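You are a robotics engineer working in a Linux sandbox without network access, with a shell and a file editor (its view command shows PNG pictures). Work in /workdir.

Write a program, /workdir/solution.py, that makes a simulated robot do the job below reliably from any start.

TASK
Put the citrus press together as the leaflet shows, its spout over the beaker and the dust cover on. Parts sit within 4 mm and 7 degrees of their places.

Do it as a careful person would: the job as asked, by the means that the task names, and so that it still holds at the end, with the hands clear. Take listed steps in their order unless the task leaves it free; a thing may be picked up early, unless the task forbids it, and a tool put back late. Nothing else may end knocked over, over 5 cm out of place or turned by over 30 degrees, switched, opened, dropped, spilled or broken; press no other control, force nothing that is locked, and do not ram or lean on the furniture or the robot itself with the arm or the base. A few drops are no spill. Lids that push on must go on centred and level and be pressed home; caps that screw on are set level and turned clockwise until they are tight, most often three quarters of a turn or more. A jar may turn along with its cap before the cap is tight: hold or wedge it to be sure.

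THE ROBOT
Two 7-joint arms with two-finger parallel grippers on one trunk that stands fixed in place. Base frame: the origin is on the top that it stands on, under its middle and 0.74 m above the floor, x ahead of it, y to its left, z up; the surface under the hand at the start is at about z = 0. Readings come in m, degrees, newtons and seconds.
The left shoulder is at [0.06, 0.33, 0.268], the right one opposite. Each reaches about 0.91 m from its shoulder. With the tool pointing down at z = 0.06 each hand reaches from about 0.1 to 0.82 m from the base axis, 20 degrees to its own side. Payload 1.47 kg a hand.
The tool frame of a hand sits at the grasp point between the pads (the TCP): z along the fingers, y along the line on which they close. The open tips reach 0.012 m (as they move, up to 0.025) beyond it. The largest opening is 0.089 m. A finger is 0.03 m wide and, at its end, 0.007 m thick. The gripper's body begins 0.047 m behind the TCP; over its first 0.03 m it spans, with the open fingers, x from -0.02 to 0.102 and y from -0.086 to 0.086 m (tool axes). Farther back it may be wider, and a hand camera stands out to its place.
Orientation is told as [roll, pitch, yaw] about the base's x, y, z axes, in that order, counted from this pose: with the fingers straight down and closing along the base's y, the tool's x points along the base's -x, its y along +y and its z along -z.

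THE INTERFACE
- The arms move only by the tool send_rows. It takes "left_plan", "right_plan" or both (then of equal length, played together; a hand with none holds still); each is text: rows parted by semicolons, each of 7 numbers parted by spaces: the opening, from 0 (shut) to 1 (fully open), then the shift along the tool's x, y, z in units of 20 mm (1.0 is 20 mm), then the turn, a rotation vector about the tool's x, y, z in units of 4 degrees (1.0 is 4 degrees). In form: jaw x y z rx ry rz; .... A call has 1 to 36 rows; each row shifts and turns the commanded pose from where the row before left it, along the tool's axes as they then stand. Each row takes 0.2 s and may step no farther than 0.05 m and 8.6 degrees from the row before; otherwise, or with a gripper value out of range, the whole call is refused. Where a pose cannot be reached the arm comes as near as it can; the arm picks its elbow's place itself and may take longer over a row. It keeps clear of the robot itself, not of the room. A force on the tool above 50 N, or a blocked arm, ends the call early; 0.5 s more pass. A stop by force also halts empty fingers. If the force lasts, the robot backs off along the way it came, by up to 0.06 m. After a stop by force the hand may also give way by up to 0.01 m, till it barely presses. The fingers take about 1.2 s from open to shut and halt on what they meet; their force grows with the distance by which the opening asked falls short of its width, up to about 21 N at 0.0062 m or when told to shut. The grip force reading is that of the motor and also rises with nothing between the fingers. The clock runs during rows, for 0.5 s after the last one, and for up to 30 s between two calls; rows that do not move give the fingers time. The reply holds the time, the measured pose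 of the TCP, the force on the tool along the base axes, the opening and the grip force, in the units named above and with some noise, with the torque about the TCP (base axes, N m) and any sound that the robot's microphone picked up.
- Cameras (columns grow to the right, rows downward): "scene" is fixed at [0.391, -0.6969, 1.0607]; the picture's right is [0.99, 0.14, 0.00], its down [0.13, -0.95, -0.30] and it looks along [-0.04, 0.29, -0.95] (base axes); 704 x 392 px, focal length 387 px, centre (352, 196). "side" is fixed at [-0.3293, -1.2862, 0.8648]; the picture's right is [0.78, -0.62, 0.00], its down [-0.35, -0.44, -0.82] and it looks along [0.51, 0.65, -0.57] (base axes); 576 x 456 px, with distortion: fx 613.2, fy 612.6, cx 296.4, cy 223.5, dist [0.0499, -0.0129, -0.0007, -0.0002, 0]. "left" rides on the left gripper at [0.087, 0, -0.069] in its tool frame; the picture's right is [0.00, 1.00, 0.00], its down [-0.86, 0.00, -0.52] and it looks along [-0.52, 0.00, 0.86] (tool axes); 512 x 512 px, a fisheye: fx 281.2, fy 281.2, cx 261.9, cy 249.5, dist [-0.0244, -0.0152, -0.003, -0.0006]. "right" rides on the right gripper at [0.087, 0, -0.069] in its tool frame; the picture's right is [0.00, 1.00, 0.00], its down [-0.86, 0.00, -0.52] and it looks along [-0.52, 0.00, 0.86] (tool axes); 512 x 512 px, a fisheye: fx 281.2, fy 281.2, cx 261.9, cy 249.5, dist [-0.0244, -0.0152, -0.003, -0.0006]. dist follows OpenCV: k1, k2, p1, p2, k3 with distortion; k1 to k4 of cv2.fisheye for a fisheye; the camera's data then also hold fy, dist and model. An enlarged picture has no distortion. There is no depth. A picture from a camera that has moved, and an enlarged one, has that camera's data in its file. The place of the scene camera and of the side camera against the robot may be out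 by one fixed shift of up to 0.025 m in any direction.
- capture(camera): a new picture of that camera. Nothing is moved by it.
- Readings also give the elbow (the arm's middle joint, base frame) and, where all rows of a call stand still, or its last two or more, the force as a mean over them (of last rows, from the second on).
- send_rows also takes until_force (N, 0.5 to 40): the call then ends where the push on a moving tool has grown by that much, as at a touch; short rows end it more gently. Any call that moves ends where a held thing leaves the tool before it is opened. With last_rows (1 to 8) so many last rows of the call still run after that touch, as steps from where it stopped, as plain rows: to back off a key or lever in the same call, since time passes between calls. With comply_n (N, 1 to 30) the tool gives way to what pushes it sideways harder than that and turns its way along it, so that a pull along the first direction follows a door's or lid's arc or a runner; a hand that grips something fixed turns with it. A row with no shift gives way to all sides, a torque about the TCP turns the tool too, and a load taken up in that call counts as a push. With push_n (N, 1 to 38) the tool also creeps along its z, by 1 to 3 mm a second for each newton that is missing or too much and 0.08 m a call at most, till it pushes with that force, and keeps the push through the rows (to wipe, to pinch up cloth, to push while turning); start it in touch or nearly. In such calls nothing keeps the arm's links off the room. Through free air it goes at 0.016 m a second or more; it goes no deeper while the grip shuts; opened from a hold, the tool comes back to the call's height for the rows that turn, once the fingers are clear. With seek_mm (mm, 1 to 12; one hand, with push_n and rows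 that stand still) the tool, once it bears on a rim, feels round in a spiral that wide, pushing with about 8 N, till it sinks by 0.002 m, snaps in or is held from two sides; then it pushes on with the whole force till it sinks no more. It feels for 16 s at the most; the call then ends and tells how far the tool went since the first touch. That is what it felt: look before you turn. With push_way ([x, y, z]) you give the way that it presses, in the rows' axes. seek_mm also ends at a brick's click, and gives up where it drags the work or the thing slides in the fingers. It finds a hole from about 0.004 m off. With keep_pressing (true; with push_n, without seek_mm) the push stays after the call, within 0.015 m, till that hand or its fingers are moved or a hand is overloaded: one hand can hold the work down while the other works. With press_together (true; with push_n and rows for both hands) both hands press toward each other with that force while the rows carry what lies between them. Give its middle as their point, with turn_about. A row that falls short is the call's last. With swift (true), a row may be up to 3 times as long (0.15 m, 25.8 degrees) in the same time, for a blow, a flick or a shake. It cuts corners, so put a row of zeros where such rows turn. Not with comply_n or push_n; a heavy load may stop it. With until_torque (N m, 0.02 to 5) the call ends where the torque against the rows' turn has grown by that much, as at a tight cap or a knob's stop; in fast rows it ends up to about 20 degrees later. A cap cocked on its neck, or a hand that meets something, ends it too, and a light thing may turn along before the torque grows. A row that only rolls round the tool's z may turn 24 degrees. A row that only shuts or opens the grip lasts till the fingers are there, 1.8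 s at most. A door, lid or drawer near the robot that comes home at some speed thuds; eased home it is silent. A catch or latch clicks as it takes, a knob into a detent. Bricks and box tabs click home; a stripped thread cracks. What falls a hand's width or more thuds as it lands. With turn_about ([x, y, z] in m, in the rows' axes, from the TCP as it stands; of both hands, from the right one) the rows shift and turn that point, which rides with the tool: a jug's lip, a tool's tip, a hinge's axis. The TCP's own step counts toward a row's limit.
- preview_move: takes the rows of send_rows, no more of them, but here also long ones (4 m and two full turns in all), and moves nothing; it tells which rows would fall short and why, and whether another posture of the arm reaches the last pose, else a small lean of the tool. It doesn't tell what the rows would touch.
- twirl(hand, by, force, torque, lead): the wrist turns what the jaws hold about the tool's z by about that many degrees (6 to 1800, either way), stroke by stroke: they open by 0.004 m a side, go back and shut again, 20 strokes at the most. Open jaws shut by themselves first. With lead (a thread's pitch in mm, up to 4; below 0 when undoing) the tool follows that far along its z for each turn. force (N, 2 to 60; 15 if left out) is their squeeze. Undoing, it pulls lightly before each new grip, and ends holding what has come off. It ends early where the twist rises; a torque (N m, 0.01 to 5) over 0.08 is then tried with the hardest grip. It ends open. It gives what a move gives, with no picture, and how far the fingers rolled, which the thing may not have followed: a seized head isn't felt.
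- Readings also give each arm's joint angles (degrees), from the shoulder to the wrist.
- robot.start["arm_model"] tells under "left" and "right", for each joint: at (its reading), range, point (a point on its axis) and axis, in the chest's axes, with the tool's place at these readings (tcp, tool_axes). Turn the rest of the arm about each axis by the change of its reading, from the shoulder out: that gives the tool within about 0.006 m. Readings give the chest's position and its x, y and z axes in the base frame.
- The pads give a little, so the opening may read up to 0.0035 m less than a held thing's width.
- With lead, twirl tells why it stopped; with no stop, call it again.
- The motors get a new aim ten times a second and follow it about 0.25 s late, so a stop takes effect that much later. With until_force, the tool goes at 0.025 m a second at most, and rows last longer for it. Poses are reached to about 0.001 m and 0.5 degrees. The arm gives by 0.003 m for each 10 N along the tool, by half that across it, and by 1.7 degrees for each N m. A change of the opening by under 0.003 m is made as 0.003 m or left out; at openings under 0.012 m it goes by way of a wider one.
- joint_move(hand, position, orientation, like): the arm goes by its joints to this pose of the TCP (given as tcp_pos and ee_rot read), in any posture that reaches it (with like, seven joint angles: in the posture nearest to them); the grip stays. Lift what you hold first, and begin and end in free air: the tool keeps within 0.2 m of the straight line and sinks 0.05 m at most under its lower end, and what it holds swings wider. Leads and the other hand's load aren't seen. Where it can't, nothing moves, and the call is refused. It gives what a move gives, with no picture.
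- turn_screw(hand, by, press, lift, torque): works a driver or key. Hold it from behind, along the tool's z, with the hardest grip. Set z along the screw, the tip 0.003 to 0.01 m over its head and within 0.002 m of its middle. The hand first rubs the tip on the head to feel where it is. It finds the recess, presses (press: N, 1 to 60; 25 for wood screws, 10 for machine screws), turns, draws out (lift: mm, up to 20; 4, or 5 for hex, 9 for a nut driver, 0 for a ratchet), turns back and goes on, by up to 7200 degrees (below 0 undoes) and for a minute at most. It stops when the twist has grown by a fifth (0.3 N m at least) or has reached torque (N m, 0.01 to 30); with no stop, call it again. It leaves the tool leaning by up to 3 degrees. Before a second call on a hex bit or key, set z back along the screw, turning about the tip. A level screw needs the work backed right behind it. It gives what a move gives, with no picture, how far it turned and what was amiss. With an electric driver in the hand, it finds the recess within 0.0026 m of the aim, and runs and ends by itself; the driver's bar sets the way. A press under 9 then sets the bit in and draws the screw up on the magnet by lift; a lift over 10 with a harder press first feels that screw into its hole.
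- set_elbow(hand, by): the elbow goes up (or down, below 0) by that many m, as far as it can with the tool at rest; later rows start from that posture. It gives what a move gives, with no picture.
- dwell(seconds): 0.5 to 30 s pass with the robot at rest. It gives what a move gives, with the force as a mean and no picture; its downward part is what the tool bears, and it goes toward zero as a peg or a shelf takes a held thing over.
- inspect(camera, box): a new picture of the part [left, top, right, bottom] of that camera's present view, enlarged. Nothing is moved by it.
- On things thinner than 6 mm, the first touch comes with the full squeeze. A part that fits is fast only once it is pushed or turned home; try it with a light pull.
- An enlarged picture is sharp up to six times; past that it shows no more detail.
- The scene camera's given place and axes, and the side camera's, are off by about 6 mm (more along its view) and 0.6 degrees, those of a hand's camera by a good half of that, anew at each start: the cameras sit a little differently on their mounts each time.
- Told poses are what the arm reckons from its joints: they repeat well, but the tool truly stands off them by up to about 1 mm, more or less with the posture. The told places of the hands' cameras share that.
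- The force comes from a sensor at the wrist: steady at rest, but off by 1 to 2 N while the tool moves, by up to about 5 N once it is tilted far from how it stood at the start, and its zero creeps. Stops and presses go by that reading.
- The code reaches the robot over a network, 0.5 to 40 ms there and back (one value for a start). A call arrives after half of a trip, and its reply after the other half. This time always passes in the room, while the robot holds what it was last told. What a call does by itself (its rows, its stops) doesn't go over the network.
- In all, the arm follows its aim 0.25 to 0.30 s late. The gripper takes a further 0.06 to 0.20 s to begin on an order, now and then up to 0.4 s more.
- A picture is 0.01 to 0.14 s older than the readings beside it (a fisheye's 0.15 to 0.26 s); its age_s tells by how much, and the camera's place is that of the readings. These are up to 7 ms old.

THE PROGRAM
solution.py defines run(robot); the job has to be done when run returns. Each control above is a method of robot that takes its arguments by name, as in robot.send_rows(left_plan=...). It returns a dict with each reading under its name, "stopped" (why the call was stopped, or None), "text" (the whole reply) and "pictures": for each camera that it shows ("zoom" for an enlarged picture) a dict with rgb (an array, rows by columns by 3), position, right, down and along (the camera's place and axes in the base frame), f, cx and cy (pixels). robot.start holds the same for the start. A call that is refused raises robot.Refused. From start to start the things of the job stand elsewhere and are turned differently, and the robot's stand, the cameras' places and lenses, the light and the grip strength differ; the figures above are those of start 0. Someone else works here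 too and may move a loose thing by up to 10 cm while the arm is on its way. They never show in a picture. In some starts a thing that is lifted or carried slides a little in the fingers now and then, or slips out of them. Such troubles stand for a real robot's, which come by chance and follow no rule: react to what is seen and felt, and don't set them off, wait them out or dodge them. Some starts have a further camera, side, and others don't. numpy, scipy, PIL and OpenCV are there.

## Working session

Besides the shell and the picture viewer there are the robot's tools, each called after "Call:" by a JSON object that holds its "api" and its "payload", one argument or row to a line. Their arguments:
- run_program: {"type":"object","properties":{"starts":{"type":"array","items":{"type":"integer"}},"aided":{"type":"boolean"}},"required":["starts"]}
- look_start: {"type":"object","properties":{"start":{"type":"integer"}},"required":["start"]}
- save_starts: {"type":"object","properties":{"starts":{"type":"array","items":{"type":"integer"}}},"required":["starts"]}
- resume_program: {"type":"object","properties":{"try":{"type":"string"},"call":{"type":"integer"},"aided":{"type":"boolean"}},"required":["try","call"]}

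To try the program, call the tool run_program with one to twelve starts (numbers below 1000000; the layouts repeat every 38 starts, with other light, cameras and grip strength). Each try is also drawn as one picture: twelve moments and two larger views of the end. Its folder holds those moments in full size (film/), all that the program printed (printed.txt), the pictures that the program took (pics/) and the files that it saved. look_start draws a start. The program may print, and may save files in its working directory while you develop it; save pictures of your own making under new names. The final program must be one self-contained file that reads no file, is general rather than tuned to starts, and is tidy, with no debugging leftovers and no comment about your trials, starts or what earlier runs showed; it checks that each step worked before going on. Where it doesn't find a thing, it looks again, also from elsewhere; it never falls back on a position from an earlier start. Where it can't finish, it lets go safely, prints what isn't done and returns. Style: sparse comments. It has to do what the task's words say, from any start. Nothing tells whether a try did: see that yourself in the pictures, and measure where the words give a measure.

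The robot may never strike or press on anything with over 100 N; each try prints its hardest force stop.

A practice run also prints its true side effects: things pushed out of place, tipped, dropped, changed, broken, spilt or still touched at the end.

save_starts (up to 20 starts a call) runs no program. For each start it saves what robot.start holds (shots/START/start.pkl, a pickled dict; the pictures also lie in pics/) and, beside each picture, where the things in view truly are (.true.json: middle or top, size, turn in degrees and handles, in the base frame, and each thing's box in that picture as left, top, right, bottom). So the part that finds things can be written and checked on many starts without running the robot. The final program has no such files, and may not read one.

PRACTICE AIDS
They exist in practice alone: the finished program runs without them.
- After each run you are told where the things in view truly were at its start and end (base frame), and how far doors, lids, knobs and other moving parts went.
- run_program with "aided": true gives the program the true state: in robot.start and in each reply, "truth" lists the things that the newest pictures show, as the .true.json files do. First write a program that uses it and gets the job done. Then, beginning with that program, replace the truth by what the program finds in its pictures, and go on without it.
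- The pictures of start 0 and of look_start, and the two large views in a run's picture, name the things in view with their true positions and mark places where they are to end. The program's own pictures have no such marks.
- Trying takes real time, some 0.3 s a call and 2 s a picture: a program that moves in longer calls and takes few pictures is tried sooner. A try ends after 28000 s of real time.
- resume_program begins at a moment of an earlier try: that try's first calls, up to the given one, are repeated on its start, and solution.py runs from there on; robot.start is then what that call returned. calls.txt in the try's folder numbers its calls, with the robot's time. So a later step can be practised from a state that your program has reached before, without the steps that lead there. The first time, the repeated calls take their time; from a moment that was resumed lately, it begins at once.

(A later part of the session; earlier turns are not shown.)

```bash
cd /workdir && sed -n 1,480p solution.py
```

```text
"""Puts the citrus press together in the leaflet's order.

The hand cameras find the parts by laying models of them on the edges in the pictures. Each part is gripped, brought
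over its seat, lowered by feel and then looked at; what has slipped or been moved is sought again."""

import collections
import itertools
import math

import cv2
import numpy as np
from scipy.optimize import least_squares
from scipy.spatial.transform import Rotation

MM = 0.001
SIDES = ('left', 'right')


# ---------------------------------------------------------------- poses

def frame(x=0.0, y=0.0, z=0.0, yaw=0.0):
    c, s = math.cos(math.radians(yaw)), math.sin(math.radians(yaw))
    return np.array([[c, -s, 0, x], [s, c, 0, y], [0, 0, 1, z], [0, 0, 0, 1.0]])


def twist(v):
    """Pose from a shift (m) and a rotation vector (rad)."""
    T = np.eye(4)
    T[:3, :3] = cv2.Rodrigues(np.array(v[3:], float))[0]
    T[:3, 3] = v[:3]
    return T


def turn(axis, degrees):
    return twist([0, 0, 0, *(np.radians(degrees) * np.eye(3)['xyz'.index(axis)])])


def lifted(T, dz):
    return frame(z=dz) @ T


def inv(T):
    U = np.eye(4)
    U[:3, :3] = T[:3, :3].T
    U[:3, 3] = -T[:3, :3].T @ T[:3, 3]
    return U


def apply(T, P):
    return np.asarray(P) @ T[:3, :3].T + T[:3, 3]


def norm(v):
    return np.linalg.norm(v, axis=-1)


def wrap(a, period=360.0):
    return (a + period / 2) % period - period / 2


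def yaw_of(T):
    return math.degrees(math.atan2(T[1, 0] - T[0, 1], T[0, 0] + T[1, 1]))


def tilt_of(T):
    return math.degrees(math.acos(np.clip(T[2, 2], -1, 1)))


def stands(T):
    return abs(T[2, 3]) < MM and tilt_of(T) < 1


def upright(T, z=0.0):
    return frame(*T[:2, 3], z, yaw_of(T))


def gap(A, B):
    """Distance (m) and angle (degrees) between two poses."""
    c = (np.trace(A[:3, :3].T @ B[:3, :3]) - 1) / 2
    return norm(A[:3, 3] - B[:3, 3]), math.degrees(math.acos(np.clip(c, -1, 1)))


# ---------------------------------------------------------------- shapes

class Shape:
    """Turned profiles (x, y, [(r, z), ...]) and tapered blocks (x, y, z0, z1, hx0, hy0, hx1, hy1), in mm.

    Blocks listed as marks are drawn but hide nothing."""

    def __init__(self, turned=(), blocks=(), marks=(), step=2.5):
        self.segments, self.planes, self.rings, lines = [], [], [], []
        for x, y, profile in turned:
            p = np.array(profile, float) * MM
            d = np.diff(p, axis=0)
            n = np.column_stack([d[:, 1], -d[:, 0]]) / norm(d)[:, None]
            closed = np.allclose(p[0], p[-1])
            for i in range(len(d)):
                self.segments.append([x * MM, y * MM, *p[i], *p[i + 1], *n[i]])
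                if p[i, 0] > 0 and (i or closed):
                    self.rings.append([x * MM, y * MM, *p[i], *n[i - 1], *n[i]])
        for k, (x, y, z0, z1, *half) in enumerate([*blocks, *marks]):
            half = (half * 2)[:4]
            signs = np.array([[1, 1], [-1, 1], [-1, -1], [1, -1]])
            lo = np.column_stack([signs * half[:2] + (x, y), [z0] * 4]) * MM
            hi = np.column_stack([signs * half[2:] + (x, y), [z1] * 4]) * MM
            lines += [(c[i - 1], c[i]) for c in (lo, hi) for i in range(4)] + list(zip(lo, hi))
            if k < len(blocks):
                n = np.cross(np.roll(lo, -1, 0) - lo, hi - lo)
                n = np.vstack([n / norm(n)[:, None], [0, 0, -1], [0, 0, 1]])
                self.planes.append(np.column_stack([n, (n * np.vstack([lo, lo[:1], hi[:1]])).sum(1)]))
        self.segments = np.array(self.segments).reshape(-1, 8)
        self.planes = np.array(self.planes).reshape(-1, 6, 4)
        self.step = step * MM
        P, D, outline = [np.zeros((0, 3))], [np.zeros((0, 3))], [np.zeros((0, 2, 3))]
        for a, b in lines:
            if norm(b - a) > 2.5 * MM:
                p, d = self.along(a, b)
                P, D, outline = P + [p], D + [d], outline + [np.zeros((len(p), 2, 3))]
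        for x, y, r, z, *n in self.rings:
            a = np.linspace(0, 2 * np.pi, int(np.clip(2 * np.pi * r / self.step, 16, 96)), endpoint=False)
            c, s, o = np.cos(a), np.sin(a), np.ones(len(a))
            P.append(np.column_stack([x + r * c, y + r * s, z * o]))
            D.append(np.column_stack([-s, c, 0 * o]))
            smooth = n[0] * n[2] + n[1] * n[3] > 0.85
            outline.append(smooth * np.stack([np.column_stack([u * c, u * s, v * o]) for u, v in (n[:2], n[2:])], 1))
        self.points, self.tangents, self.faces = np.vstack(P), np.vstack(D), np.vstack(outline)
        lo, hi = self.points.min(0), self.points.max(0)
        self.middle = (lo + hi) / 2
        self.radius = norm(self.points - self.middle).max()

    def along(self, a, b):
        n = int(np.clip(round(norm(b - a) / self.step), 2, 30))
        return a + np.outer((np.arange(n) + 0.5) / n, b - a), np.tile((b - a) / norm(b - a), (n, 1))

    def edges(self, eye):
        """Points and directions of the creases and of the outline as seen from eye."""
        facing = (self.faces * (eye - self.points)[:, None]).sum(2)
        keep = facing[:, 0] * facing[:, 1] <= 0
        P, D = [self.points[keep]], [self.tangents[keep]]
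        for x, y, r0, z0, r1, z1, nr, nz in self.segments:
            if abs(nr) < 0.05 or nr < 0 or abs(z1 - z0) < 2.5 * MM:
                continue
            c = (r0 - nz / nr * (eye[2] - z0)) / max(math.hypot(eye[0] - x, eye[1] - y), 1e-6)
            if abs(c) < 1:
                for side in (-1, 1):
                    a = math.atan2(eye[1] - y, eye[0] - x) + side * math.acos(c)
                    ends = [np.array([x + r * math.cos(a), y + r * math.sin(a), z]) for r, z in ((r0, z0), (r1, z1))]
                    p, d = self.along(*ends)
                    P, D = P + [p], D + [d]
        return np.vstack(P), np.vstack(D)

    def cast(self, eye, rays):
        """Distance from eye along each unit ray to the first surface."""
        best = np.full(len(rays), np.inf)
        to = self.middle - eye
        near = np.flatnonzero(to @ to - (rays @ to) ** 2 < self.radius ** 2)
        d = rays[near]
        dx, dy, dz = d.T[:, :, None]
        hits = [np.full((len(d), 1), np.inf)]
        with np.errstate(all='ignore'):
            if len(self.segments):
                x, y, r0, z0, r1, z1 = self.segments.T[:6]
                ox, oy, flat = eye[0] - x, eye[1] - y, z0 == z1
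                t = (z0 - eye[2]) / dz
                r = np.hypot(ox + t * dx, oy + t * dy)
                hits.append(np.where(flat & ((r - r0) * (r - r1) <= 0), t, np.inf))
                k = (r1 - r0) / (z1 - z0)
                e = r0 + k * (eye[2] - z0)
                a, b = dx * dx + dy * dy - (k * dz) ** 2, ox * dx + oy * dy - e * k * dz
                root = np.sqrt(b * b - a * (ox * ox + oy * oy - e * e))
                for t in ((-b - root) / a, (-b + root) / a):
                    z = eye[2] + t * dz
                    hits.append(np.where(~flat & ((z - z0) * (z - z1) <= 0), t, np.inf))
            if len(self.planes):
                slope = np.einsum('ni,bfi->nbf', d, self.planes[..., :3]) + 1e-12
                t = (self.planes[..., 3] - self.planes[..., :3] @ eye) / slope
                enter, leave = np.where(slope < 0, t, -np.inf).max(2), np.where(slope > 0, t, np.inf).min(2)
                hits.append(np.where(enter < leave, enter, np.inf))
        t = np.hstack(hits)
        best[near] = np.where(t > 0, t, np.inf).min(1)
        return best


def depth_to(bodies, eye, rays):
    """Distance along rays (base frame) to the nearest of the (shape, pose) bodies."""
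    best = np.full(len(rays), np.inf)
    for shape, T in bodies:
        best = np.minimum(best, shape.cast(apply(inv(T), eye), rays @ T[:3, :3]))
    return best


class Group:
    """Bodies that are treated as one shape."""

    def __init__(self, bodies):
        self.bodies = bodies
        self.points = np.vstack([apply(T, shape.points) for shape, T in bodies])
        self.middle, self.radius = np.array([0, 0, self.points[:, 2].max()]), bodies[0][0].radius

    def edges(self, eye):
        edges = [(*shape.edges(apply(inv(T), eye)), T) for shape, T in self.bodies]
        return np.vstack([apply(T, P) for P, _, T in edges]), np.vstack([D @ T[:3, :3].T for _, D, T in edges])

    def cast(self, eye, rays):
        return depth_to(self.bodies, eye, rays)


def covered(view, bodies):
    """A mask of the pixels that the bodies take up."""
    uv = np.mgrid[2:view.w:4, 2:view.h:4].T
    hit = np.isfinite(depth_to(bodies, view.eye, view.rays(uv.reshape(-1, 2)))).reshape(uv.shape[:2])
    return cv2.resize(hit.astype(np.uint8), (view.w, view.h))


# ---------------------------------------------------------------- pictures

class View:
    def __init__(self, picture, mount=np.eye(4), hand=(), side=None):
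        self.hand, self.side = list(hand), side
        self.rgb = np.ascontiguousarray(picture['rgb'])
        self.h, self.w = self.rgb.shape[:2]
        self.told = np.eye(4)
        self.told[:3] = np.column_stack([picture[k] for k in ('right', 'down', 'along', 'position')])
        u, _, vt = np.linalg.svd(self.told[:3, :3])
        self.told[:3, :3] = u @ vt
        self.f = np.array([picture['f'], picture.get('fy', picture['f'])])
        self.centre = np.array([picture['cx'], picture['cy']]) - 0.5
        self.fisheye = picture.get('model') == 'fisheye'
        self.k = list(picture['dist']) if picture.get('dist') is not None else [0.0] * 4
        self.fields = {}
        self.set_mount(mount)

    def set_mount(self, mount):
        self.mount, self.pose = mount, self.told @ mount
        self.eye = self.pose[:3, 3]

    def project(self, P):
        q = (np.asarray(P) - self.eye) @ self.pose[:3, :3]
        r = np.hypot(q[..., 0], q[..., 1]) + 1e-12
        if self.fisheye:
            a = np.minimum(np.arctan2(r, q[..., 2]), 1.45)
            s = a * (1 + sum(k * a ** (2 * i + 2) for i, k in enumerate(self.k)))
        else:
            a = np.minimum(r / np.maximum(q[..., 2], 1e-6), 1.5 if self.k[0] else 50)
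            s = a * (1 + self.k[0] * a ** 2 + self.k[1] * a ** 4)
        return q[..., :2] * (s / r)[..., None] * self.f + self.centre

    def rays(self, uv):
        q = (np.asarray(uv, float) - self.centre) / self.f
        s = norm(q) + 1e-12
        a, terms = s.copy(), self.k[:4 if self.fisheye else 2]
        for _ in range(8):
            a = s / np.maximum(1 + sum(k * a ** (2 * i + 2) for i, k in enumerate(terms)), 0.7)
        a = a if self.fisheye else np.arctan(a)
        d = np.concatenate([q * (np.sin(a) / s)[..., None], np.cos(a)[..., None]], -1)
        return d @ self.pose[:3, :3].T

    def on_plane(self, uv, z):
        d = self.rays(uv)
        return self.eye + d * ((z - self.eye[2]) / np.minimum(d[..., 2], -0.02))[..., None]

    def inside(self, uv, margin=3):
        ok = (uv.min(-1) >= margin) & (uv[..., 0] < self.w - 1 - margin) & (uv[..., 1] < self.h - 1 - margin)
        return ok & (norm(uv - self.centre) < 0.54 * self.w - margin) if self.fisheye else ok

    def scale(self, P):
        """Pixels a metre at P."""
        return self.f[0] / norm(np.asarray(P) - self.eye)

    def unhidden(self):
        """A mask of the pixels that the gripper leaves free."""
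        if 'free' not in self.fields:
            self.fields['free'] = 1 - cv2.dilate(covered(self, self.hand), np.ones((9, 9)))
        return self.fields['free']

    def glare(self, uv):
        """Which of the points lie where the picture is burnt out."""
        if 'white' not in self.fields:
            self.fields['white'] = cv2.erode((self.rgb.min(2) > 243).astype(np.uint8), np.ones((3, 3)))
        return self.sample(self.fields['white'], uv) > 0

    def gradients(self):
        if 'g' not in self.fields:
            g = cv2.GaussianBlur(np.log(self.rgb.astype(np.float32) + 25), (0, 0), 0.9)
            gx, gy = (cv2.Sobel(g, cv2.CV_32F, *d, scale=0.125) for d in ((1, 0), (0, 1)))
            self.fields['g'] = gx, gy, float(np.median(np.sqrt((gx * gx + gy * gy).sum(2))[::3, ::3])) + 0.002
        return self.fields['g']

    def grain(self, blur):
        """Edge direction as a doubled angle, its length saturating with contrast."""
        key = round(2 * math.log2(max(blur, 0.7)))
        if key not in self.fields:
            gx, gy, noise = self.gradients()
            xx, yy, xy = (gx * gx).sum(2), (gy * gy).sum(2), (gx * gy).sum(2)
            field = np.dstack([xx - yy, 2 * xy]) / (xx + yy + (4 * noise) ** 2)[..., None]
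            self.fields[key] = cv2.GaussianBlur(field, (0, 0), 2 ** (key / 2))
        return self.fields[key]

    def sample(self, image, uv):
        flat = uv.reshape(-1, 2).astype(np.float32)
        n = len(flat)
        grid = np.resize(flat, (max(1, -(-n // 1024)), 1024, 2)) if n else np.zeros((1, 1, 2), np.float32)
        out = cv2.remap(image, grid, None, cv2.INTER_LINEAR)
        return out.reshape(-1, *image.shape[2:])[:n].reshape(*uv.shape[:-1], *image.shape[2:])

    def visible_edges(self, shape, T, hiding=()):
        """The shape's edge points and directions (own frame) that this view can see."""
        P, D = shape.edges(apply(inv(T), self.eye))
        W = apply(T, P)
        keep = self.inside(self.project(W)) & (W[:, 2] > -2 * MM)
        P, D, W = P[keep], D[keep], W[keep]
        dist = norm(W - self.eye)
        keep = depth_to([(shape, T), *self.hand, *hiding], self.eye, (W - self.eye) / dist[:, None]) > dist - 0.4 * MM
        return P[keep], D[keep]

    def normals(self, T, P, D):
        uv = self.project(apply(T, P))
        t = self.project(apply(T, P + 0.2 * MM * D)) - uv
        return uv, np.column_stack([-t[:, 1], t[:, 0]]) / (norm(t)[:, None] + 1e-9)

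    def match(self, uv, n, reach):
        """For each point the likeliest edge along its normal: offset in pixels and weight."""
        gx, gy, noise = self.gradients()
        s = np.arange(-math.ceil(reach) - 1, math.ceil(reach) + 2)
        at = uv[:, None] + s[None, :, None] * n[:, None]
        x, y, nx, ny = self.sample(gx, at), self.sample(gy, at), n[:, :1, None], n[:, 1:, None]
        e, cross = norm(x * nx + y * ny), norm(y * nx - x * ny)
        a, m, b = e[:, :-2], e[:, 1:-1], e[:, 2:]
        offset = s[1:-1] + np.clip(0.5 * (a - b) / np.minimum(a - 2 * m + b, -1e-9), -0.5, 0.5)
        good = (m >= a) & (m > b) & (m > 2 * noise) & (cross[:, 1:-1] < 0.5 * m) & (abs(offset) < reach)
        strength = good * m / (m + 6 * noise)
        pick = np.arange(len(uv)), (strength * np.exp(-2 * (offset / reach) ** 2)).argmax(1)
        return offset[pick], strength[pick]


# ---------------------------------------------------------------- the kit (mm)

def solid(*profile):
    return 0, 0, [(0, 0), *profile]


SPOUT = [(0, -80.5, 3, 6, 9.9, 19.5), (8.4, -80.5, 6, 16.5, 1.5, 19.5), (-8.4, -80.5, 6, 16.5, 1.5, 19.5)]
TRAY = 0, -102, [(0, 0), (40, 0), (40, 12), (37, 12), (35.8, 10), (35.8, 6), (0, 6)]
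BOSS = [(30, 95), (30, 101), (28, 103), (0, 103)]
DRIVE = [(0, 0, 103, 111.5, 4, 4), (0, 0, 111.5, 113, 4, 4, 2.5, 2.5)]
SHAPES = {
    'base': Shape([solid((62, 0), (62, 10), (61, 10), (61, 91), (61.1, 91), (61.1, 95), *BOSS), TRAY],
                  [*DRIVE, (14.1, -55.4, 95, 102, 3, 3), (-14.1, -55.4, 95, 102, 3, 3)]),
    'dish': Shape([solid((35, 0), (35, 19), (31, 19), (31, 4), (0, 4))]),
    'beaker': Shape([solid((28, 0), (28.6, 64.5), (27.1, 66), (25.4, 66), (25, 4), (0, 4))]),
    'spindle': Shape([solid((9, 0), (9, 30), (8, 31), (0, 31))],
                     [(0, 0, 31, 51.5, 5, 5), (0, 0, 51.5, 53, 5, 5, 3.5, 3.5)], step=1.5),
    'bowl': Shape([(0, 0, [(10, 9), (62, 9), (62, 45), (58, 45), (58, 13), (14.5, 13), (14.5, 31), (10, 31), (10, 9)])],
                  SPOUT),
    'strainer': Shape([(0, 0, [(10.3, 0), (56, 0), (56, 28.5), (54.7, 30), (52, 30), (52, 4), (10.3, 4), (10.3, 0)])]),
    'paddle': Shape([solid((13, 0), (13, 12), (0, 12))], [(0, 0, 0.5, 11.4, 46, 2)], [(0, 0, 12, 12, 5.4, 5.4)], 1.8),
    'small cone': Shape([solid((24, 0), (24, 3), (20, 3), (20, 13), (17.6, 20), (11.5, 30), (2, 38), (0, 38))]),
    'large cone': Shape([solid((28.5, 0), (28.5, 13), (24.4, 24), (16.5, 36), (1, 48), (0, 48))]),
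    'cover': Shape([solid((61.5, 0), (61.5, 42), (43, 65), (11, 65), (11, 70), (12.8, 70), (12.8, 85), (11.8, 86),
                          (0, 86))]),
}
PAINTED = {**SHAPES, 'cover': Shape([(0, 0, [(0, 70), (12.8, 70), (12.8, 86), (0, 86)])]),
           'base': Shape([solid((61, 0), (61, 95), (0, 95))])}
# what shows a part's turn, and the body that may hide it
KEYS = {'bowl': (Shape(blocks=SPOUT, step=1.5), Shape([solid((62, 0), (62, 45), (0, 45))])),
        'paddle': (Shape(blocks=[(0, 0, 0.5, 11.4, 46, 2)], step=1.5), Shape([solid((13, 0), (13, 12), (0, 12))]))}
FEATURES = {'tray': Shape([TRAY]), 'drive': Shape([(0, 0, BOSS)], DRIVE, step=1.2)}
LEAFLET = Shape(blocks=[(0, 0, 0, 297, 210, 1)], step=10)

# colour, the radius of its patch, how far the patch's middle may lie off, turns to try
Part = collections.namedtuple('Part', 'colour blob slack yaws')
PARTS = {
    'base': Part('dark', 60, 35, range(0, 360, 12)),
    'dish': Part('green', 35, 14, [0]),
    'beaker': Part('blue', 32, 14, [0]),
    'spindle': Part('dark', 10, 12, range(0, 90, 15)),
    'bowl': Part('cream', 60, 30, range(0, 360, 12)),
    'strainer': Part('metal', 50, 30, [0]),
    'paddle': Part('green', 14, 12, range(0, 180, 10)),
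    'small cone': Part('yellow', 22, 10, [0]),
    'large cone': Part('orange', 28, 10, [0]),
    'cover': Part('dark', 14, 10, [0]),
}

# In the leaflet's order: y and z of the seat on the base, the height where the part first meets it, how far short
# of it a touch still means that it is in, the part's symmetry, and what shows where the seat is.
Seat = collections.namedtuple('Seat', 'y z entry home period anchor')
SEATS = {
    'dish': Seat(-102, 6, 12, 2.8, 15, 'tray'),
    'beaker': Seat(-102, 10, 25, 8, 15, 'dish'),
    'spindle': Seat(0, 103, 113, 3.5, 90, 'drive'),
    'bowl': Seat(0, 95, 147, 1.8, 360, 'spindle'),
    'strainer': Seat(0, 126, 156, 3, 15, 'spindle'),
    'paddle': Seat(0, 134, 156, 4, 180, 'spindle'),
    'small cone': Seat(0, 146, 156, 3, 15, 'spindle'),
    'large cone': Seat(0, 149, 178, 3, 15, 'small cone'),
    'cover': Seat(0, 140, 160, 4, 15, 'bowl'),
}

# the pinch's distance from the axis, its width, the lowest place for the fingertips, the hand's turns, and how much
# wider the fingers come down
Pinch = collections.namedtuple('Pinch', 'y width floor yaws spread', defaults=[16])
ANY_WAY = range(0, 360, 15)
PINCHES = {
    'dish': [Pinch(31.1, 7.9, 8, ANY_WAY), Pinch(-31.1, 7.9, 8, ANY_WAY), Pinch(0, 70, 8, ANY_WAY)],
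    'beaker': [Pinch(0, 57, 42, ANY_WAY)],
    'spindle': [Pinch(0, 10, 33.5, range(0, 360, 90))],
    'bowl': [Pinch(0, 29, 16, range(30, 151, 15))],
    'strainer': [Pinch(52.9, 6.2, 16.5, ANY_WAY), Pinch(-52.9, 6.2, 16.5, ANY_WAY)],
    'paddle': [Pinch(0, 26, 2, (0, 15, 30, 150, 165, 180, 195, 210, 330, 345))],
    'small cone': [Pinch(0, 40, 4.5, ANY_WAY)],
    'large cone': [Pinch(0, 57, 2, ANY_WAY)],
    'cover': [Pinch(0, 25.6, 69, ANY_WAY)],
}
# good enough only for moving a part to another spot
SPARE_PINCHES = {
    'spindle': [Pinch(0, 18, 2, ANY_WAY)],
    'bowl': [Pinch(0, 29, 16, ANY_WAY)],
    'paddle': [Pinch(0, 26, 2, (45, 58, 122, 135, 225, 238, 302, 315), 62)],
}
# For a part that has fallen over: the height and width of its waist, and how far it may be tipped when it is let go.
Waist = collections.namedtuple('Waist', 'z width tip')
WAISTS = {
    'dish': Waist(8, 70, 73),
    'beaker': Waist(48, 57, 10),
    'spindle': Waist(20, 18, 5),
    'small cone': Waist(1.5, 48, 35),
    'large cone': Waist(7, 57, 35),
    'cover': Waist(78, 25.6, 15),
}

# upright posts (x, y, radius, top) that cover the parts that one post fits badly
POSTS = {
    'base': [(0, 0, 62, 103), (0, 0, 7, 113), (0, -102, 40, 12)],
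    'bowl': [(0, 0, 62, 45), (0, -72, 12, 17), (0, -91, 13, 17)],
    'paddle': [(0, 0, 13, 12)] + [(x, 0, 6, 12) for x in (-41, -30, -19, 19, 30, 41)],
    'cover': [(0, 0, 62, 52), (0, 0, 52, 65), (0, 0, 13, 86)],
}


def seat_of(name):
    return frame(0, SEATS[name].y * MM, SEATS[name].z * MM)


# ---------------------------------------------------------------- the gripper

def tip_reach(width):
    """How far the fingertips stand beyond the tool point."""
    return math.sqrt(0.055 ** 2 - (width / 2 - 0.0085) ** 2) - 0.03


def knuckle(width):
    return [np.interp(width, [0, 0.036, 0.062, 0.089], v) for v in ([49, 64, 73, 84], [-38, -45, -53, -63])]


def gripper_shape(width):
    h, tip, (ky, kz) = width / 2 / MM, tip_reach(width) / MM, knuckle(width)
    blocks = [(0, 0, -200, -47, 34, 50, 22, 50)]
    for s in (-1, 1):
        blocks += [(0, s * (h + 3.5), tip - 9, tip + 1, 16, 4.5), (0, s * (h + 6), tip - 40, tip - 9, 16, 7),
                   (0, s * (h + 7), -50, tip - 34, 20, 24, 19, 12), (0, s * (ky - 18), kz - 10, kz + 14, 16, 22)]
    return Shape(blocks=blocks, step=100)


FINGERS, LINKS, PALM = slice(0, 18), slice(18, None), slice(24, None)


def gripper_balls(width):
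    """Spheres (x, y, z, radius) that cover the hand."""
    h, tip, (ky, kz) = width / 2 / MM, tip_reach(width) / MM, knuckle(width)
    balls = [(x, s * (h + r), tip - z, r) for s in (-1, 1) for x in (-11, 0, 11) for r, z in ((4, 4), (6, 15), (7, 30))]
    balls += [(0, s * (h + 7 + f * (ky - h - 17)), tip - 40 + f * (kz - tip + 40), 17)
              for s in (-1, 1) for f in (0, 0.5, 1)]
    balls += [(0, y, z, r) for y in (-27, 0, 27) for z, r in ((-69, 26), (-95, 30), (-120, 33))]
    balls += [(0, 0, z, 50) for z in (-160, -200, -240, -280)]
    balls += [(87, 0, -75, 21), (60, 0, -97, 13), (-45, 0, -88, 22), (-45, 0, -108, 22)]
    return np.array(balls) * MM


# ---------------------------------------------------------------- seeing
```

```bash
cd /workdir && sed -n 1364,1931p solution.py
```

```text
# ---------------------------------------------------------------- the job

HIGH = 0.33
TRIES = 8
# where the hands look over the table from: distance and direction from the shoulder, and lean
STATIONS = [[(0.29, azimuth, 20) for azimuth in (-55, 0, 55)], [(0.46, azimuth, 0) for azimuth in (-45, 0, 45)]]
# the turns at which to try a part that does not go on, and the further turn to the middle of its play
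KEY_TURNS = {'small cone': (np.arange(6.5, 100, 6.5), 3), 'bowl': ((0, 0, 1.5, -1.5), 0)}


class Mishap(Exception):
    """A step did not work; a fresh look may mend it."""


class Blocked(Mishap):
    """The arm cannot go that way."""


class Load:
    """A part in the fingers: its pose in the tool's frame, and how a picture shows that."""

    def __init__(self, arm, name, grip, origin, view):
        self.arm, self.name, self.grip, self.origin, self.width = arm, name, grip, origin, arm.width
        self.hold = inv(arm.pose) @ origin
        T, self.support = fit_held(view, name, arm.pose, self.hold, 0)
        self.bias = inv(origin) @ T

    @property
    def pose(self):
        return self.arm.pose @ self.hold

    def tool_for(self, place, above=0.0):
        return lifted(place @ inv(self.hold), above)

    def lost(self):
        return self.arm.width < 0.65 * self.width

    def look(self):
        """Follow a slide in the fingers; tells whether the part was made out."""
        hand = self.arm.pose
        view = self.arm.close_up(apply(self.pose, SHAPES[self.name].points), 0.016)
        T, support = fit_held(view, self.name, hand, self.hold @ self.bias, self.support)
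        hold = inv(hand) @ T @ inv(self.bias)
        if support <= 0.55 * self.support:
            return False
        shift, angle = gap(hold, self.hold)
        if shift > MM or angle > 2:
            self.hold = hold
        return True


class Job:
    def __init__(self, robot):
        self.arms = {side: Arm(robot, side) for side in SIDES}
        self.room = Room()
        self.load = None
        self.whereabouts = {}
        self.searched = collections.defaultdict(list)
        self.tries = collections.Counter()

    # ------------------------------------------------------------ getting about

    def check_load(self):
        if self.load and self.load.lost():
            raise Mishap('the %s slipped out of the fingers' % self.load.name)

    def move(self, arm, poses, **speed):
        stopped = arm.move(poses, **speed)
        self.check_load()
        if stopped:
            raise Mishap('the %s hand was stopped on its way' % arm.side)

    def go(self, arm, T, then=()):
        """Take the hand over everything to T, if it can also go on from there."""
        balls = gripper_balls(arm.width)
        if self.load:
            balls = np.vstack([balls, load_balls(self.load.name, self.load.hold)])
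        poses = self.room.route(arm.side, arm.pose, T, balls)
        if not poses or not arm.can_follow([*poses, *then]):
            self.room.refused.append((arm.side, T))
            raise Blocked('the %s arm has no way there' % arm.side)
        self.move(arm, poses)

    def rise(self, arm):
        if arm.pose[2, 3] < HIGH - 0.01:
            T = drawn_in(arm.side, arm.pose)
            try:
                self.go(arm, tool(*T[:2, 3], HIGH, heading(T)))
            except Blocked:
                self.move(arm, [lifted(arm.pose, 0.08), lifted(T, HIGH - T[2, 3])], step=0.015)

    def use(self, side):
        """The arm on that side, once the other one is out of its way."""
        other = self.arms[OTHER[side]]
        if not other.parked:
            self.rise(other)
            other.swing(around(other.side, 0.56, OUTWARD[other.side] * PARKING, 0.35, 180))
            other.parked = True
        return self.arms[side]

    def approach(self, arm, T, then=()):
        """Bring the empty hand to T, in the plain posture."""
        self.rise(arm)
        r, azimuth, wrist = bearing(arm.side, drawn_in(arm.side, T))
        arm.swing(around(arm.side, np.clip(r, 0.3, 0.48), azimuth, HIGH, wrist))
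        self.go(arm, T, then)

    def vantages(self, arm, point, stands):
        """Pause at each (wrist's turn, height, step back, lean) over the point that the hand can get to."""
        azimuth, posts, travel = bearing(arm.side, frame(*point))[1], self.room.posts(), self.approach
        for wrist, height, back, lean in stands:
            T = drawn_in(arm.side, tool(*point[:2], point[2] + height, azimuth + wrist, lean) @ frame(-back))
            poses = [lifted(T, dz) for dz in np.arange(0, 0.2, 0.03)]
            cost = self.room.costs(arm.side, poses, arm.opening, 0, posts) + 0.4 * np.arange(len(poses))
            try:
                if np.isfinite(cost).any():
                    travel(arm, poses[np.argmin(cost)])
                    travel = self.go
                    yield
            except Blocked:
                continue

    # ------------------------------------------------------------ looking

    def pictures(self, stations):
        views = []
        for side in sorted(SIDES, key=lambda s: self.arms[s].parked):
            arm = self.use(side)
            self.rise(arm)
            arm.opening = FULL_OPENING
            for r, azimuth, lean in stations:
                arm.swing(around(side, r, azimuth * OUTWARD[side], 0.36, 180, lean))
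                views.append(arm.picture())
            arm.glare = views[-1].glare(grid((150, 80), (350, 280), 10)[..., :2]).mean()
        return views

    def match_cameras(self, views, groups):
        """Set the cameras' mounts roughly, so that their pictures of the same parts agree."""
        sure = {name: g[0] for name, g in groups.items() if g and len(g[0]) > 1}
        if sure:
            calibrate([(v, name, fit_in_depth(v, SHAPES[name], T)[0]) for name, g in sure.items() for _, T, v in g],
                      {name: (SHAPES[name], g[0][1]) for name, g in sure.items()}, views)
        for view in views:
            self.arms[view.side].mount = view.mount

    def track_press(self, views):
        press, B = self.room.assembly(), self.room.loose['base']
        views = showing(views, B[:3, 3] + (0, 0, 0.05), ())
        moved = search(views, press, B, 0.12, 5 * MM, range(-40, 41, 8))[0][1]
        (kept, old), (U, new) = (fit(views, press, T, reach=6 * MM) for T in (B, moved))
        if new.sum() > 1.3 * old.sum() or new.sum() > 0.9 * old.sum() and gap(B, U)[0] > 8 * MM > gap(kept, U)[0]:
            self.room.loose['base'] = U

    def survey(self, thorough=False):
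        """Find the press and the parts that stand on the table; gives the pictures."""
        room, views, found = self.room, [], collections.defaultdict(list)
        tracked = any(arm.calibrated for arm in self.arms.values())
        names = [n for n in (SEATS if tracked else PARTS) if n not in room.fitted and n not in self.whereabouts]
        before = dict(room.loose) if tracked else {}
        for stations in STATIONS:
            fresh = self.pictures(stations)
            views += fresh
            if tracked:
                self.track_press(views)
            hiding = room.bodies(room.loose.keys() - {'base'}) if tracked else []
            for name in names:
                found[name] += [f for view in fresh for f in detect(view, name, hiding)]
            groups = {name: clusters(name, found[name]) for name in names}
            if not room.loose:
                self.match_cameras(views, groups)
            best = {name: likeliest(views, name, groups[name], hiding, before.get(name)) for name in names}
            room.loose.update({name: f[0][1] for name, f in best.items() if f and f[0][0] > 0.1})
            if not thorough and all(f and f[0][0] > 0.2 for f in best.values()):
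                break
        if 'base' not in room.loose:
            raise Mishap('the base of the press was not found')
        bodies = room.bodies()
        if not room.easels:
            room.easels = find_easels(views, bodies)
            across = [T[1, 3] for T in room.loose.values()]
            room.span = min(across), max(across)
        room.clutter = find_clutter(views, bodies + [(LEAFLET, T @ turn('x', -30)) for T in room.easels])
        return views

    def calibrate(self, arm):
        """Learn how the camera sits on the hand by looking at the press from several sides."""
        press, B, sightings = self.room.assembly(), self.room.loose['base'], []
        stands = (90, 0.18, 0, 10), (90, 0.08, 0.03, 0), (180, 0.09, 0, 0), (270, 0.08, 0.03, 0), (270, 0.18, 0, 10)
        for _ in self.vantages(arm, apply(B, press.middle), stands):
            view = arm.close_up(apply(B, press.points))
            U, support = fit_in_depth(view, press, search([view], press, B, 14 * MM, 2 * MM, (-3, 0, 3))[0][1])
            if support[0] > FAIR:
                sightings.append((view, 'base', U))
        if len(sightings) < 2:
            raise Mishap('the %s hand does not see the press' % arm.side)
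        B = spun(B, np.median([yaw_of(inv(B) @ U) for _, _, U in sightings]))
        poses, support = calibrate(sightings, {'base': (press, B)}, [v for v, _, _ in sightings])
        if np.median(support) < FAIR:
            raise Mishap('the press moved while it was looked at')
        arm.mount, arm.calibrated, self.room.loose['base'] = sightings[0][0].mount, True, poses['base']

    def look_round(self, point):
        """Pictures of the place from three sides, by the hand that is best for it."""
        T = frame(*point)
        arm = self.use(min(SIDES, key=lambda s: self.arms[s].handicap + 5 * gap(T, drawn_in(s, T))[0]))
        if not arm.calibrated:
            self.calibrate(arm)
        arm.opening = FULL_OPENING
        return [arm.picture() for _ in self.vantages(arm, point, [(wrist, 0.14, 0, 0) for wrist in (70, 180, 290)])]

    def locate(self, name, point):
        """Look closely for the part, lying anyhow near the point; gives the best match's quality and pose."""
        views, hiding = self.look_round(point), self.room.bodies([name])
        spots = colour_spots(views, name, point - 0.1, point + 0.1, self.room.poses([name]))
        found = [(0.0, None)]
        for p in [p for _, p in spots[:3]] + [point]:
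            seeing = showing(views, p, ())
            if len(seeing) > 1 and found[0][0] < 0.45:
                found = best_first([*found, find_fallen(seeing, name, p, hiding)])
        q, T = found[0]
        low = apply(T, SHAPES[name].points)[:, 2].min() if q else math.inf
        if low < 3 * MM and tilt_of(T) < 12:
            level, U = judge(views, name, upright(T), 4 * MM, hiding)
            if level > (0.7 if tilt_of(T) < 4 else 0.88) * q:
                return q, U
        return q, grounded(name, T) if low < 2.5 * MM else T

    def find_again(self, name, views):
        """Look for a part where its colour shows: near its last place, and farther off with each search in vain."""
        room, last, searched = self.room, self.whereabouts[name], self.searched[name]

        def promise(value, point):
            misses = sum(norm(point[:2] - p[:2]) < 0.06 for p in searched)
            return value * nearness(point, last, 0.2 + 0.1 * len(searched)) * 0.4 ** misses

        spots = best_first((promise(*s), s[1]) for s in colour_spots(views, name, *TABLE, room.poses([name])))
        points, visited, found = [p for _, p in spots[:4]], [], [(0.0, None)]
        for point in points[:1] + [last] + points[1:]:
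            if found[0][0] < SURE and all(norm(point[:2] - p[:2]) > 0.06 for p in visited):
                visited.append(point)
                found = best_first([*found, self.locate(name, point)])
        q, T = found[0]
        if q < SURE:
            searched += visited
        if q < 0.26:
            raise Mishap('the %s was not found' % name)
        room.loose[name] = T
        room.clutter = room.clutter[norm(room.clutter - apply(T, SHAPES[name].middle)[:2]) > SHAPES[name].radius + 0.03]
        del self.whereabouts[name]
        if all(n in room.fitted for n in itertools.takewhile(name.__ne__, SEATS)):
            self.accept(name, room.seat(name))

    def look_at(self, arm, name, radius, swing):
        T, shape, hiding = self.room.loose[name], SHAPES[name], self.room.bodies([name])
        view = arm.close_up(apply(T, shape.points), radius + 0.006)
        yaws = range(-swing, swing + 1, 3) if len(PARTS[name].yaws) > 1 or tilt_of(T) > 30 else (0,)
        U, support = refind(view, shape, T, hiding, radius, yaws)
        U, key = fit_turn(view, name, U, hiding) if stands(T) else (U, 1)
        if min(support, key) < FAIR:
            raise Mishap('the %s is not where it was' % name)
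        self.room.loose[name] = U
        return U

    def find_seat(self, name):
        """The seat's pose, as what lies around it shows it to the hand that holds the load."""
        room, arm, anchor = self.room, self.load.arm, SEATS[name].anchor
        B, press = room.loose['base'], room.assembly()
        shape, offset = (FEATURES[anchor], np.eye(4)) if anchor in FEATURES else (SHAPES[anchor], room.fitted[anchor])
        hiding = [*room.bodies(room.press()), (SHAPES[name], self.load.pose)]
        view = arm.close_up(apply(B @ offset, shape.points), 0.06)
        U, support = refind(view, press, B, hiding, 6 * MM, sigma=STEADY)
        turned, more = refind(view, press, U, hiding, 10 * MM, range(-8, 9, 2))
        if more > support + 0.07:
            U, support = turned, more
        if support < FAIR:
            raise Mishap('the press is not where it was')
        room.loose['base'] = U
        T, support = fit([view], shape, U @ offset, hiding + room.bodies([anchor]), STEADY, 2 * MM)
        seat = U @ seat_of(name)
        if support[0] > FAIR:
            seat[:2, 3] = (T @ seat_of(name) if anchor in FEATURES else T)[:2, 3]
        return seat

    def accept(self, name, seat):
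        """Count the part as fitted if it is on the seat."""
        room, period = self.room, SEATS[name].period
        D = inv(seat) @ room.loose[name]
        askew = abs(wrap(yaw_of(D), period)) if period > 15 else 0
        leeway = min(2.4 + 0.3 * self.tries[name], 3.6) * MM
        if norm(D[:2, 3]) < leeway and abs(D[2, 3]) < 1.8 * MM and tilt_of(D) < 1.8 and askew < 4.5:
            room.fitted[name] = inv(room.loose['base']) @ upright(room.loose.pop(name), seat[2, 3])
            room.refused.clear()

    def check_seated(self, arm, name, seat):
        """Look whether the part that was let go sits on its seat."""
        room, shape, T = self.room, SHAPES[name], self.room.loose[name]
        hiding = room.bodies([name])
        view = arm.close_up(apply(T, shape.points))
        U, support = refind(view, shape, upright(T, seat[2, 3]), hiding, 4 * MM)
        U, key = fit_turn(view, name, U, hiding)
        free, more = fit([view], shape, U, hiding, FREE, 4 * MM)
        perched = more[0] > support + 0.06 and (tilt_of(free) > 1.8 or free[2, 3] > U[2, 3] + 2 * MM)
        if min(support, key) < FAIR or perched:
            raise Mishap('the %s does not sit on its seat' % name)
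        room.loose[name] = U
        self.accept(name, seat)

    def review(self):
        """Look round the press; fitted parts that do not show where they belong are to be sought anew."""
        room = self.room
        views = self.look_round(apply(room.loose['base'], (0, -0.07, 0.09)))
        for name in list(room.fitted):
            shape, T, hiding = SHAPES[name], room.pose(name), room.bodies([name])
            clear = [v for v in views
                     if len(v.visible_edges(shape, T, hiding)[0]) > 0.7 * len(v.visible_edges(shape, T)[0]) > 30]
            if clear:
                U, support = fit(clear, shape, T, hiding)
                if support.max() < FAIR or gap(T, U)[0] > 2.5 * MM:
                    self.mislay(name)

    # ------------------------------------------------------------ handling

    def take(self, arm, name, grip, exactly):
        room, shape = self.room, SHAPES[name]
        arm.opening = grip.opening
        goal = room.loose[name] @ grip.tool
        self.approach(arm, backed(goal, CRUISE), [goal])
        room.refused.append((arm.side, goal))
        T = self.look_at(arm, name, 12 * MM, 30)
        tips = lowest([T @ grip.tool], gripper_balls(grip.width)[FINGERS])[0]
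        clear = apply(T, shape.points)[:, 2].max() + 0.012 - tips
        self.move(arm, [backed(T @ grip.tool, clear)], step=0.02)
        T = self.look_at(arm, name, 4 * MM, 3)
        self.move(arm, [backed(T @ grip.tool, clear - 0.005)])
        if arm.feel(T @ grip.tool, 5, 0.003):
            raise Mishap('the fingers met something beside the %s' % name)
        arm.set_opening(0)
        view, hiding, askew = arm.close_up(apply(T, shape.points), 0.016), room.bodies([name]), tilt_of(T) > 4
        if name == 'spindle' and grip.width < 0.012 and not askew:
            squared = spun(T, wrap(heading(arm.pose) - heading(T @ grip.tool)))
            U, support = refind(view, shape, squared, hiding, 2 * MM, sigma=STEADY)
        else:
            U, support = refind(view, shape, T, hiding, 4 * MM, sigma=FREE if askew else FLAT)
        if not -4.5 * MM < arm.width - grip.width < 3 * MM or support < FAIR and exactly:
            raise Mishap('the fingers missed the %s' % name)
        self.load = Load(arm, name, grip, U if support > FAIR else T, view)
        del room.loose[name]
        self.move(arm, [lifted(arm.pose, 0.03)], step=0.012)
        self.move(arm, [backed(arm.pose, CRUISE - 0.03)])

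    def release(self, place, rise):
        load, self.load = self.load, None
        self.room.loose[load.name] = place
        load.arm.set_opening(load.width + 0.011)
        self.move(load.arm, [backed(load.arm.pose, rise)], step=0.012)

    def carry(self, places, costs, above):
        """Carry the load to above(tool pose) for the easiest of the places; gives that place."""
        for _ in range(8):
            tools = [self.load.tool_for(T) for T in places]
            cost = costs(tools)
            best = int(np.argmin(cost))
            if not np.isfinite(cost[best]):
                break
            try:
                self.go(self.load.arm, above(tools[best]), [tools[best]])
                return places[best]
            except Blocked:
                pass
        raise Blocked('the %s cannot be brought there as it is held' % self.load.name)

    def set_down(self, spots):
        """Stand the load on one of the spots, or lay it there if that is how they are given."""
        load, arm, posts = self.load, self.load.arm, self.room.posts()
        standing = all(stands(T) for T in spots)
        if standing:
            spots = [T @ frame(yaw=yaw) @ tipped(load.name, load.grip) for T in spots for yaw in ANY_WAY]
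        place = self.carry(spots, lambda tools: self.room.costs(arm.side, tools, load.width + 0.012, CRUISE, posts),
                           lambda T: lifted(T, 0.04))
        self.move(arm, [load.tool_for(place, 0.02 if load.look() else 0.04)])
        arm.feel(load.tool_for(place, -0.015), 3, 0.0015)
        self.check_load()
        self.release(upright(place) if standing else place, 0.06)

    def lower(self, place):
        """Lower the load to the place till it touches; gives how far short of it that is."""
        load, arm = self.load, self.load.arm
        arm.feel(load.tool_for(place, -0.004), 4, 0.0015)
        self.check_load()
        return load.pose[2, 3] - place[2, 3]

    def press_home(self, place, **options):
        load, arm = self.load, self.load.arm
        arm.send([STILL] * 4, push_n=8, push_way=[float(v) for v in -arm.pose[2, :3]], **options)
        short = load.pose[2, 3] - place[2, 3]
        self.move(arm, [lifted(arm.pose, MM)])
        return short

    def insert(self, place):
        """Lower the load on to its seat, feeling for the way in; tells whether it went home."""
        name = self.load.name
        short, home = self.lower(place), SEATS[name].home * MM
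        guided = name == 'bowl' and short < 20 * MM
        if short > 3 * MM and (guided or name == 'small cone'):
            place, short = self.feel_for_key(self.feel_for_middle(place, short) if guided else place, short)
        for options in ({}, {'seek_mm': 3}):
            if short > home and not guided:
                short = self.press_home(place, **options)
        return short < home

    def hop(self, T):
        """Lift the load to the height of T before it goes there."""
        arm = self.load.arm
        self.move(arm, [lifted(arm.pose, T[2, 3] - arm.pose[2, 3]), T], spin=7)

    def feel_for_middle(self, place, rest):
        """Feel how far the load goes each way round the spindle; gives the place in the middle of that play."""
        load, arm = self.load, self.load.arm
        for axis in np.eye(3)[:2]:
            middle, ends = load.tool_for(place, rest + 3 * MM), []
            self.hop(middle)
            for way in (axis, -axis):
                arm.feel(frame(*(5 * MM * way)) @ middle, 2, 0.0006)
                ends.append((arm.pose - middle)[:3, 3] @ axis)
            place = frame(*(np.mean(ends) * axis)) @ place
        return place

    def feel_for_key(self, place, rest):
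        """Try the load at several turns till it sinks; gives the place so turned and how far short of it that is."""
        load, arm = self.load, self.load.arm
        angles, onward = KEY_TURNS[load.name]
        for angle in angles:
            turned = place @ frame(yaw=angle)
            self.hop(load.tool_for(turned, rest + 3 * MM))
            short = self.lower(turned)
            if short < min(rest - 2 * MM, 5 * MM):
                turned = turned @ frame(yaw=onward)
                self.move(arm, [load.tool_for(turned, short + MM)], spin=1)
                break
        return turned, short

    def fit_on(self):
        room, load, arm = self.room, self.load, self.load.arm
        name, seat = load.name, SEATS[load.name]
        entry = (seat.entry - seat.z) * MM
        back = frame(-min(0.07, 1.3 * norm(SHAPES[name].points[:, :2]).max()) if not seat.y else 0)

        def stand_off(T):
            return lifted(T @ back, entry + 0.05)

        place = self.carry([room.seat(name) @ frame(yaw=yaw) for yaw in range(0, 360, seat.period)],
                           lambda tools: room.seat_costs(arm.side, name, tools, load.width), stand_off)
        way = inv(room.seat(name)) @ place
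        for _ in range(3):
            place = self.find_seat(name) @ way
            self.move(arm, [load.tool_for(place, entry + h) for h in (0.045, 0.018)], step=0.02)
            if not load.look():
                raise Mishap('the %s has shifted in the fingers' % name)
            self.move(arm, [load.tool_for(place, entry + 0.005)], step=0.01)
            if self.insert(place):
                self.release(load.pose, 0.07)
                return self.check_seated(arm, name, place)
            self.move(arm, [lifted(arm.pose, entry + 0.02), stand_off(load.tool_for(place))], step=0.012)
        raise Mishap('the %s does not go home' % name)

    def bring(self, name, aside=False):
        """Take the part to its seat, or to a spot from which that is easier, or just aside."""
        for _ in range(14):
            ways = self.room.ways(name, {side: arm.handicap for side, arm in self.arms.items()}, aside)
            if not ways:
                break
            _, grip, spot = ways[0]
            arm = self.use(grip.side)
            if not arm.calibrated:
                self.calibrate(arm)
            try:
                self.take(arm, name, grip, spot is None)
            except Blocked:
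                continue
            return self.fit_on() if spot is None else self.set_down([spot])
        raise Mishap('no hand can take the %s' % name)

    # ------------------------------------------------------------ setting things right

    def mislay(self, name):
        """Forget the part's pose, all but roughly where it was."""
        room = self.room
        if name in room.poses():
            self.whereabouts[name] = apply(room.pose(name), PAINTED[name].middle)
            (room.fitted if name in room.fitted else room.loose).pop(name)
        self.whereabouts.setdefault(name, AHEAD)

    def free_hands(self):
        """Put down what is held and draw the hands up."""
        load = self.load
        if load and not load.lost():
            try:
                self.move(load.arm, [lifted(load.arm.pose, 0.02)], step=0.01)
                self.set_down(self.room.free_spots(load.name, load.origin)[:4])
            except Mishap:
                if self.load and not load.lost():
                    load.arm.feel(lifted(load.arm.pose, -load.pose[2, 3] - 0.01), 3)
                    self.release(load.pose, 0.06)
        if self.load:
            self.room.loose[load.name], self.load = frame(*load.pose[:2, 3]), None
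        for arm in self.arms.values():
            if not arm.parked and arm.pose[2, 3] < HIGH - 0.02:
                if arm.opening == 0:
                    arm.set_opening(arm.width + 0.011)
                arm.move([backed(arm.pose, 0.05)], step=0.012)
                self.rise(arm)

    def take_stock(self, name):
        """With empty hands, find the parts anew, the named one wherever it may lie."""
        self.free_hands()
        if 'base' in self.room.loose:
            self.mislay(name)
        views = self.survey(thorough=self.tries[name] > 2)
        for lost in list(self.whereabouts):
            self.find_again(lost, views)

    def step(self, name):
        """Fit the next part; parts that should have come after it are taken off first."""
        room = self.room
        if name not in room.loose:
            raise Mishap('the %s was not found' % name)
        later = [n for n in SEATS if n in room.fitted][list(SEATS).index(name):]
        if later:
            room.loose[later[-1]] = room.loose['base'] @ room.fitted.pop(later[-1])
        self.bring(later[-1] if later else name, aside=bool(later))

    def missing(self):
        return [name for name in SEATS if name not in self.room.fitted]

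    def work(self):
        for arm in self.arms.values():
            arm.move([lifted(arm.pose, 0.38 - arm.pose[2, 3])])
        unsure = True
        while self.missing():
            name = self.missing()[0]
            try:
                if unsure or self.whereabouts:
                    self.take_stock(name)
                if name not in self.room.fitted:
                    self.step(name)
                unsure = False
                if not self.missing():
                    self.review()
            except (Mishap, ValueError) as mishap:
                if self.tries[name] >= TRIES:
                    raise
                print('Looking again: %s.' % mishap)
                unsure = True
            self.tries[name] += 1
            if self.tries[name] > 2 * TRIES:
                raise Mishap('the %s does not stay in its place' % name)


def run(robot):
    job = Job(robot)
    try:
        job.work()
    except (Mishap, ValueError) as mishap:
        print('Stopped: %s. Not in place: %s.' % (mishap, ', '.join(job.missing())))
    try:
        job.free_hands()
    except Mishap as mishap:
        print('The hands could not be drawn clear: %s.' % mishap)
```

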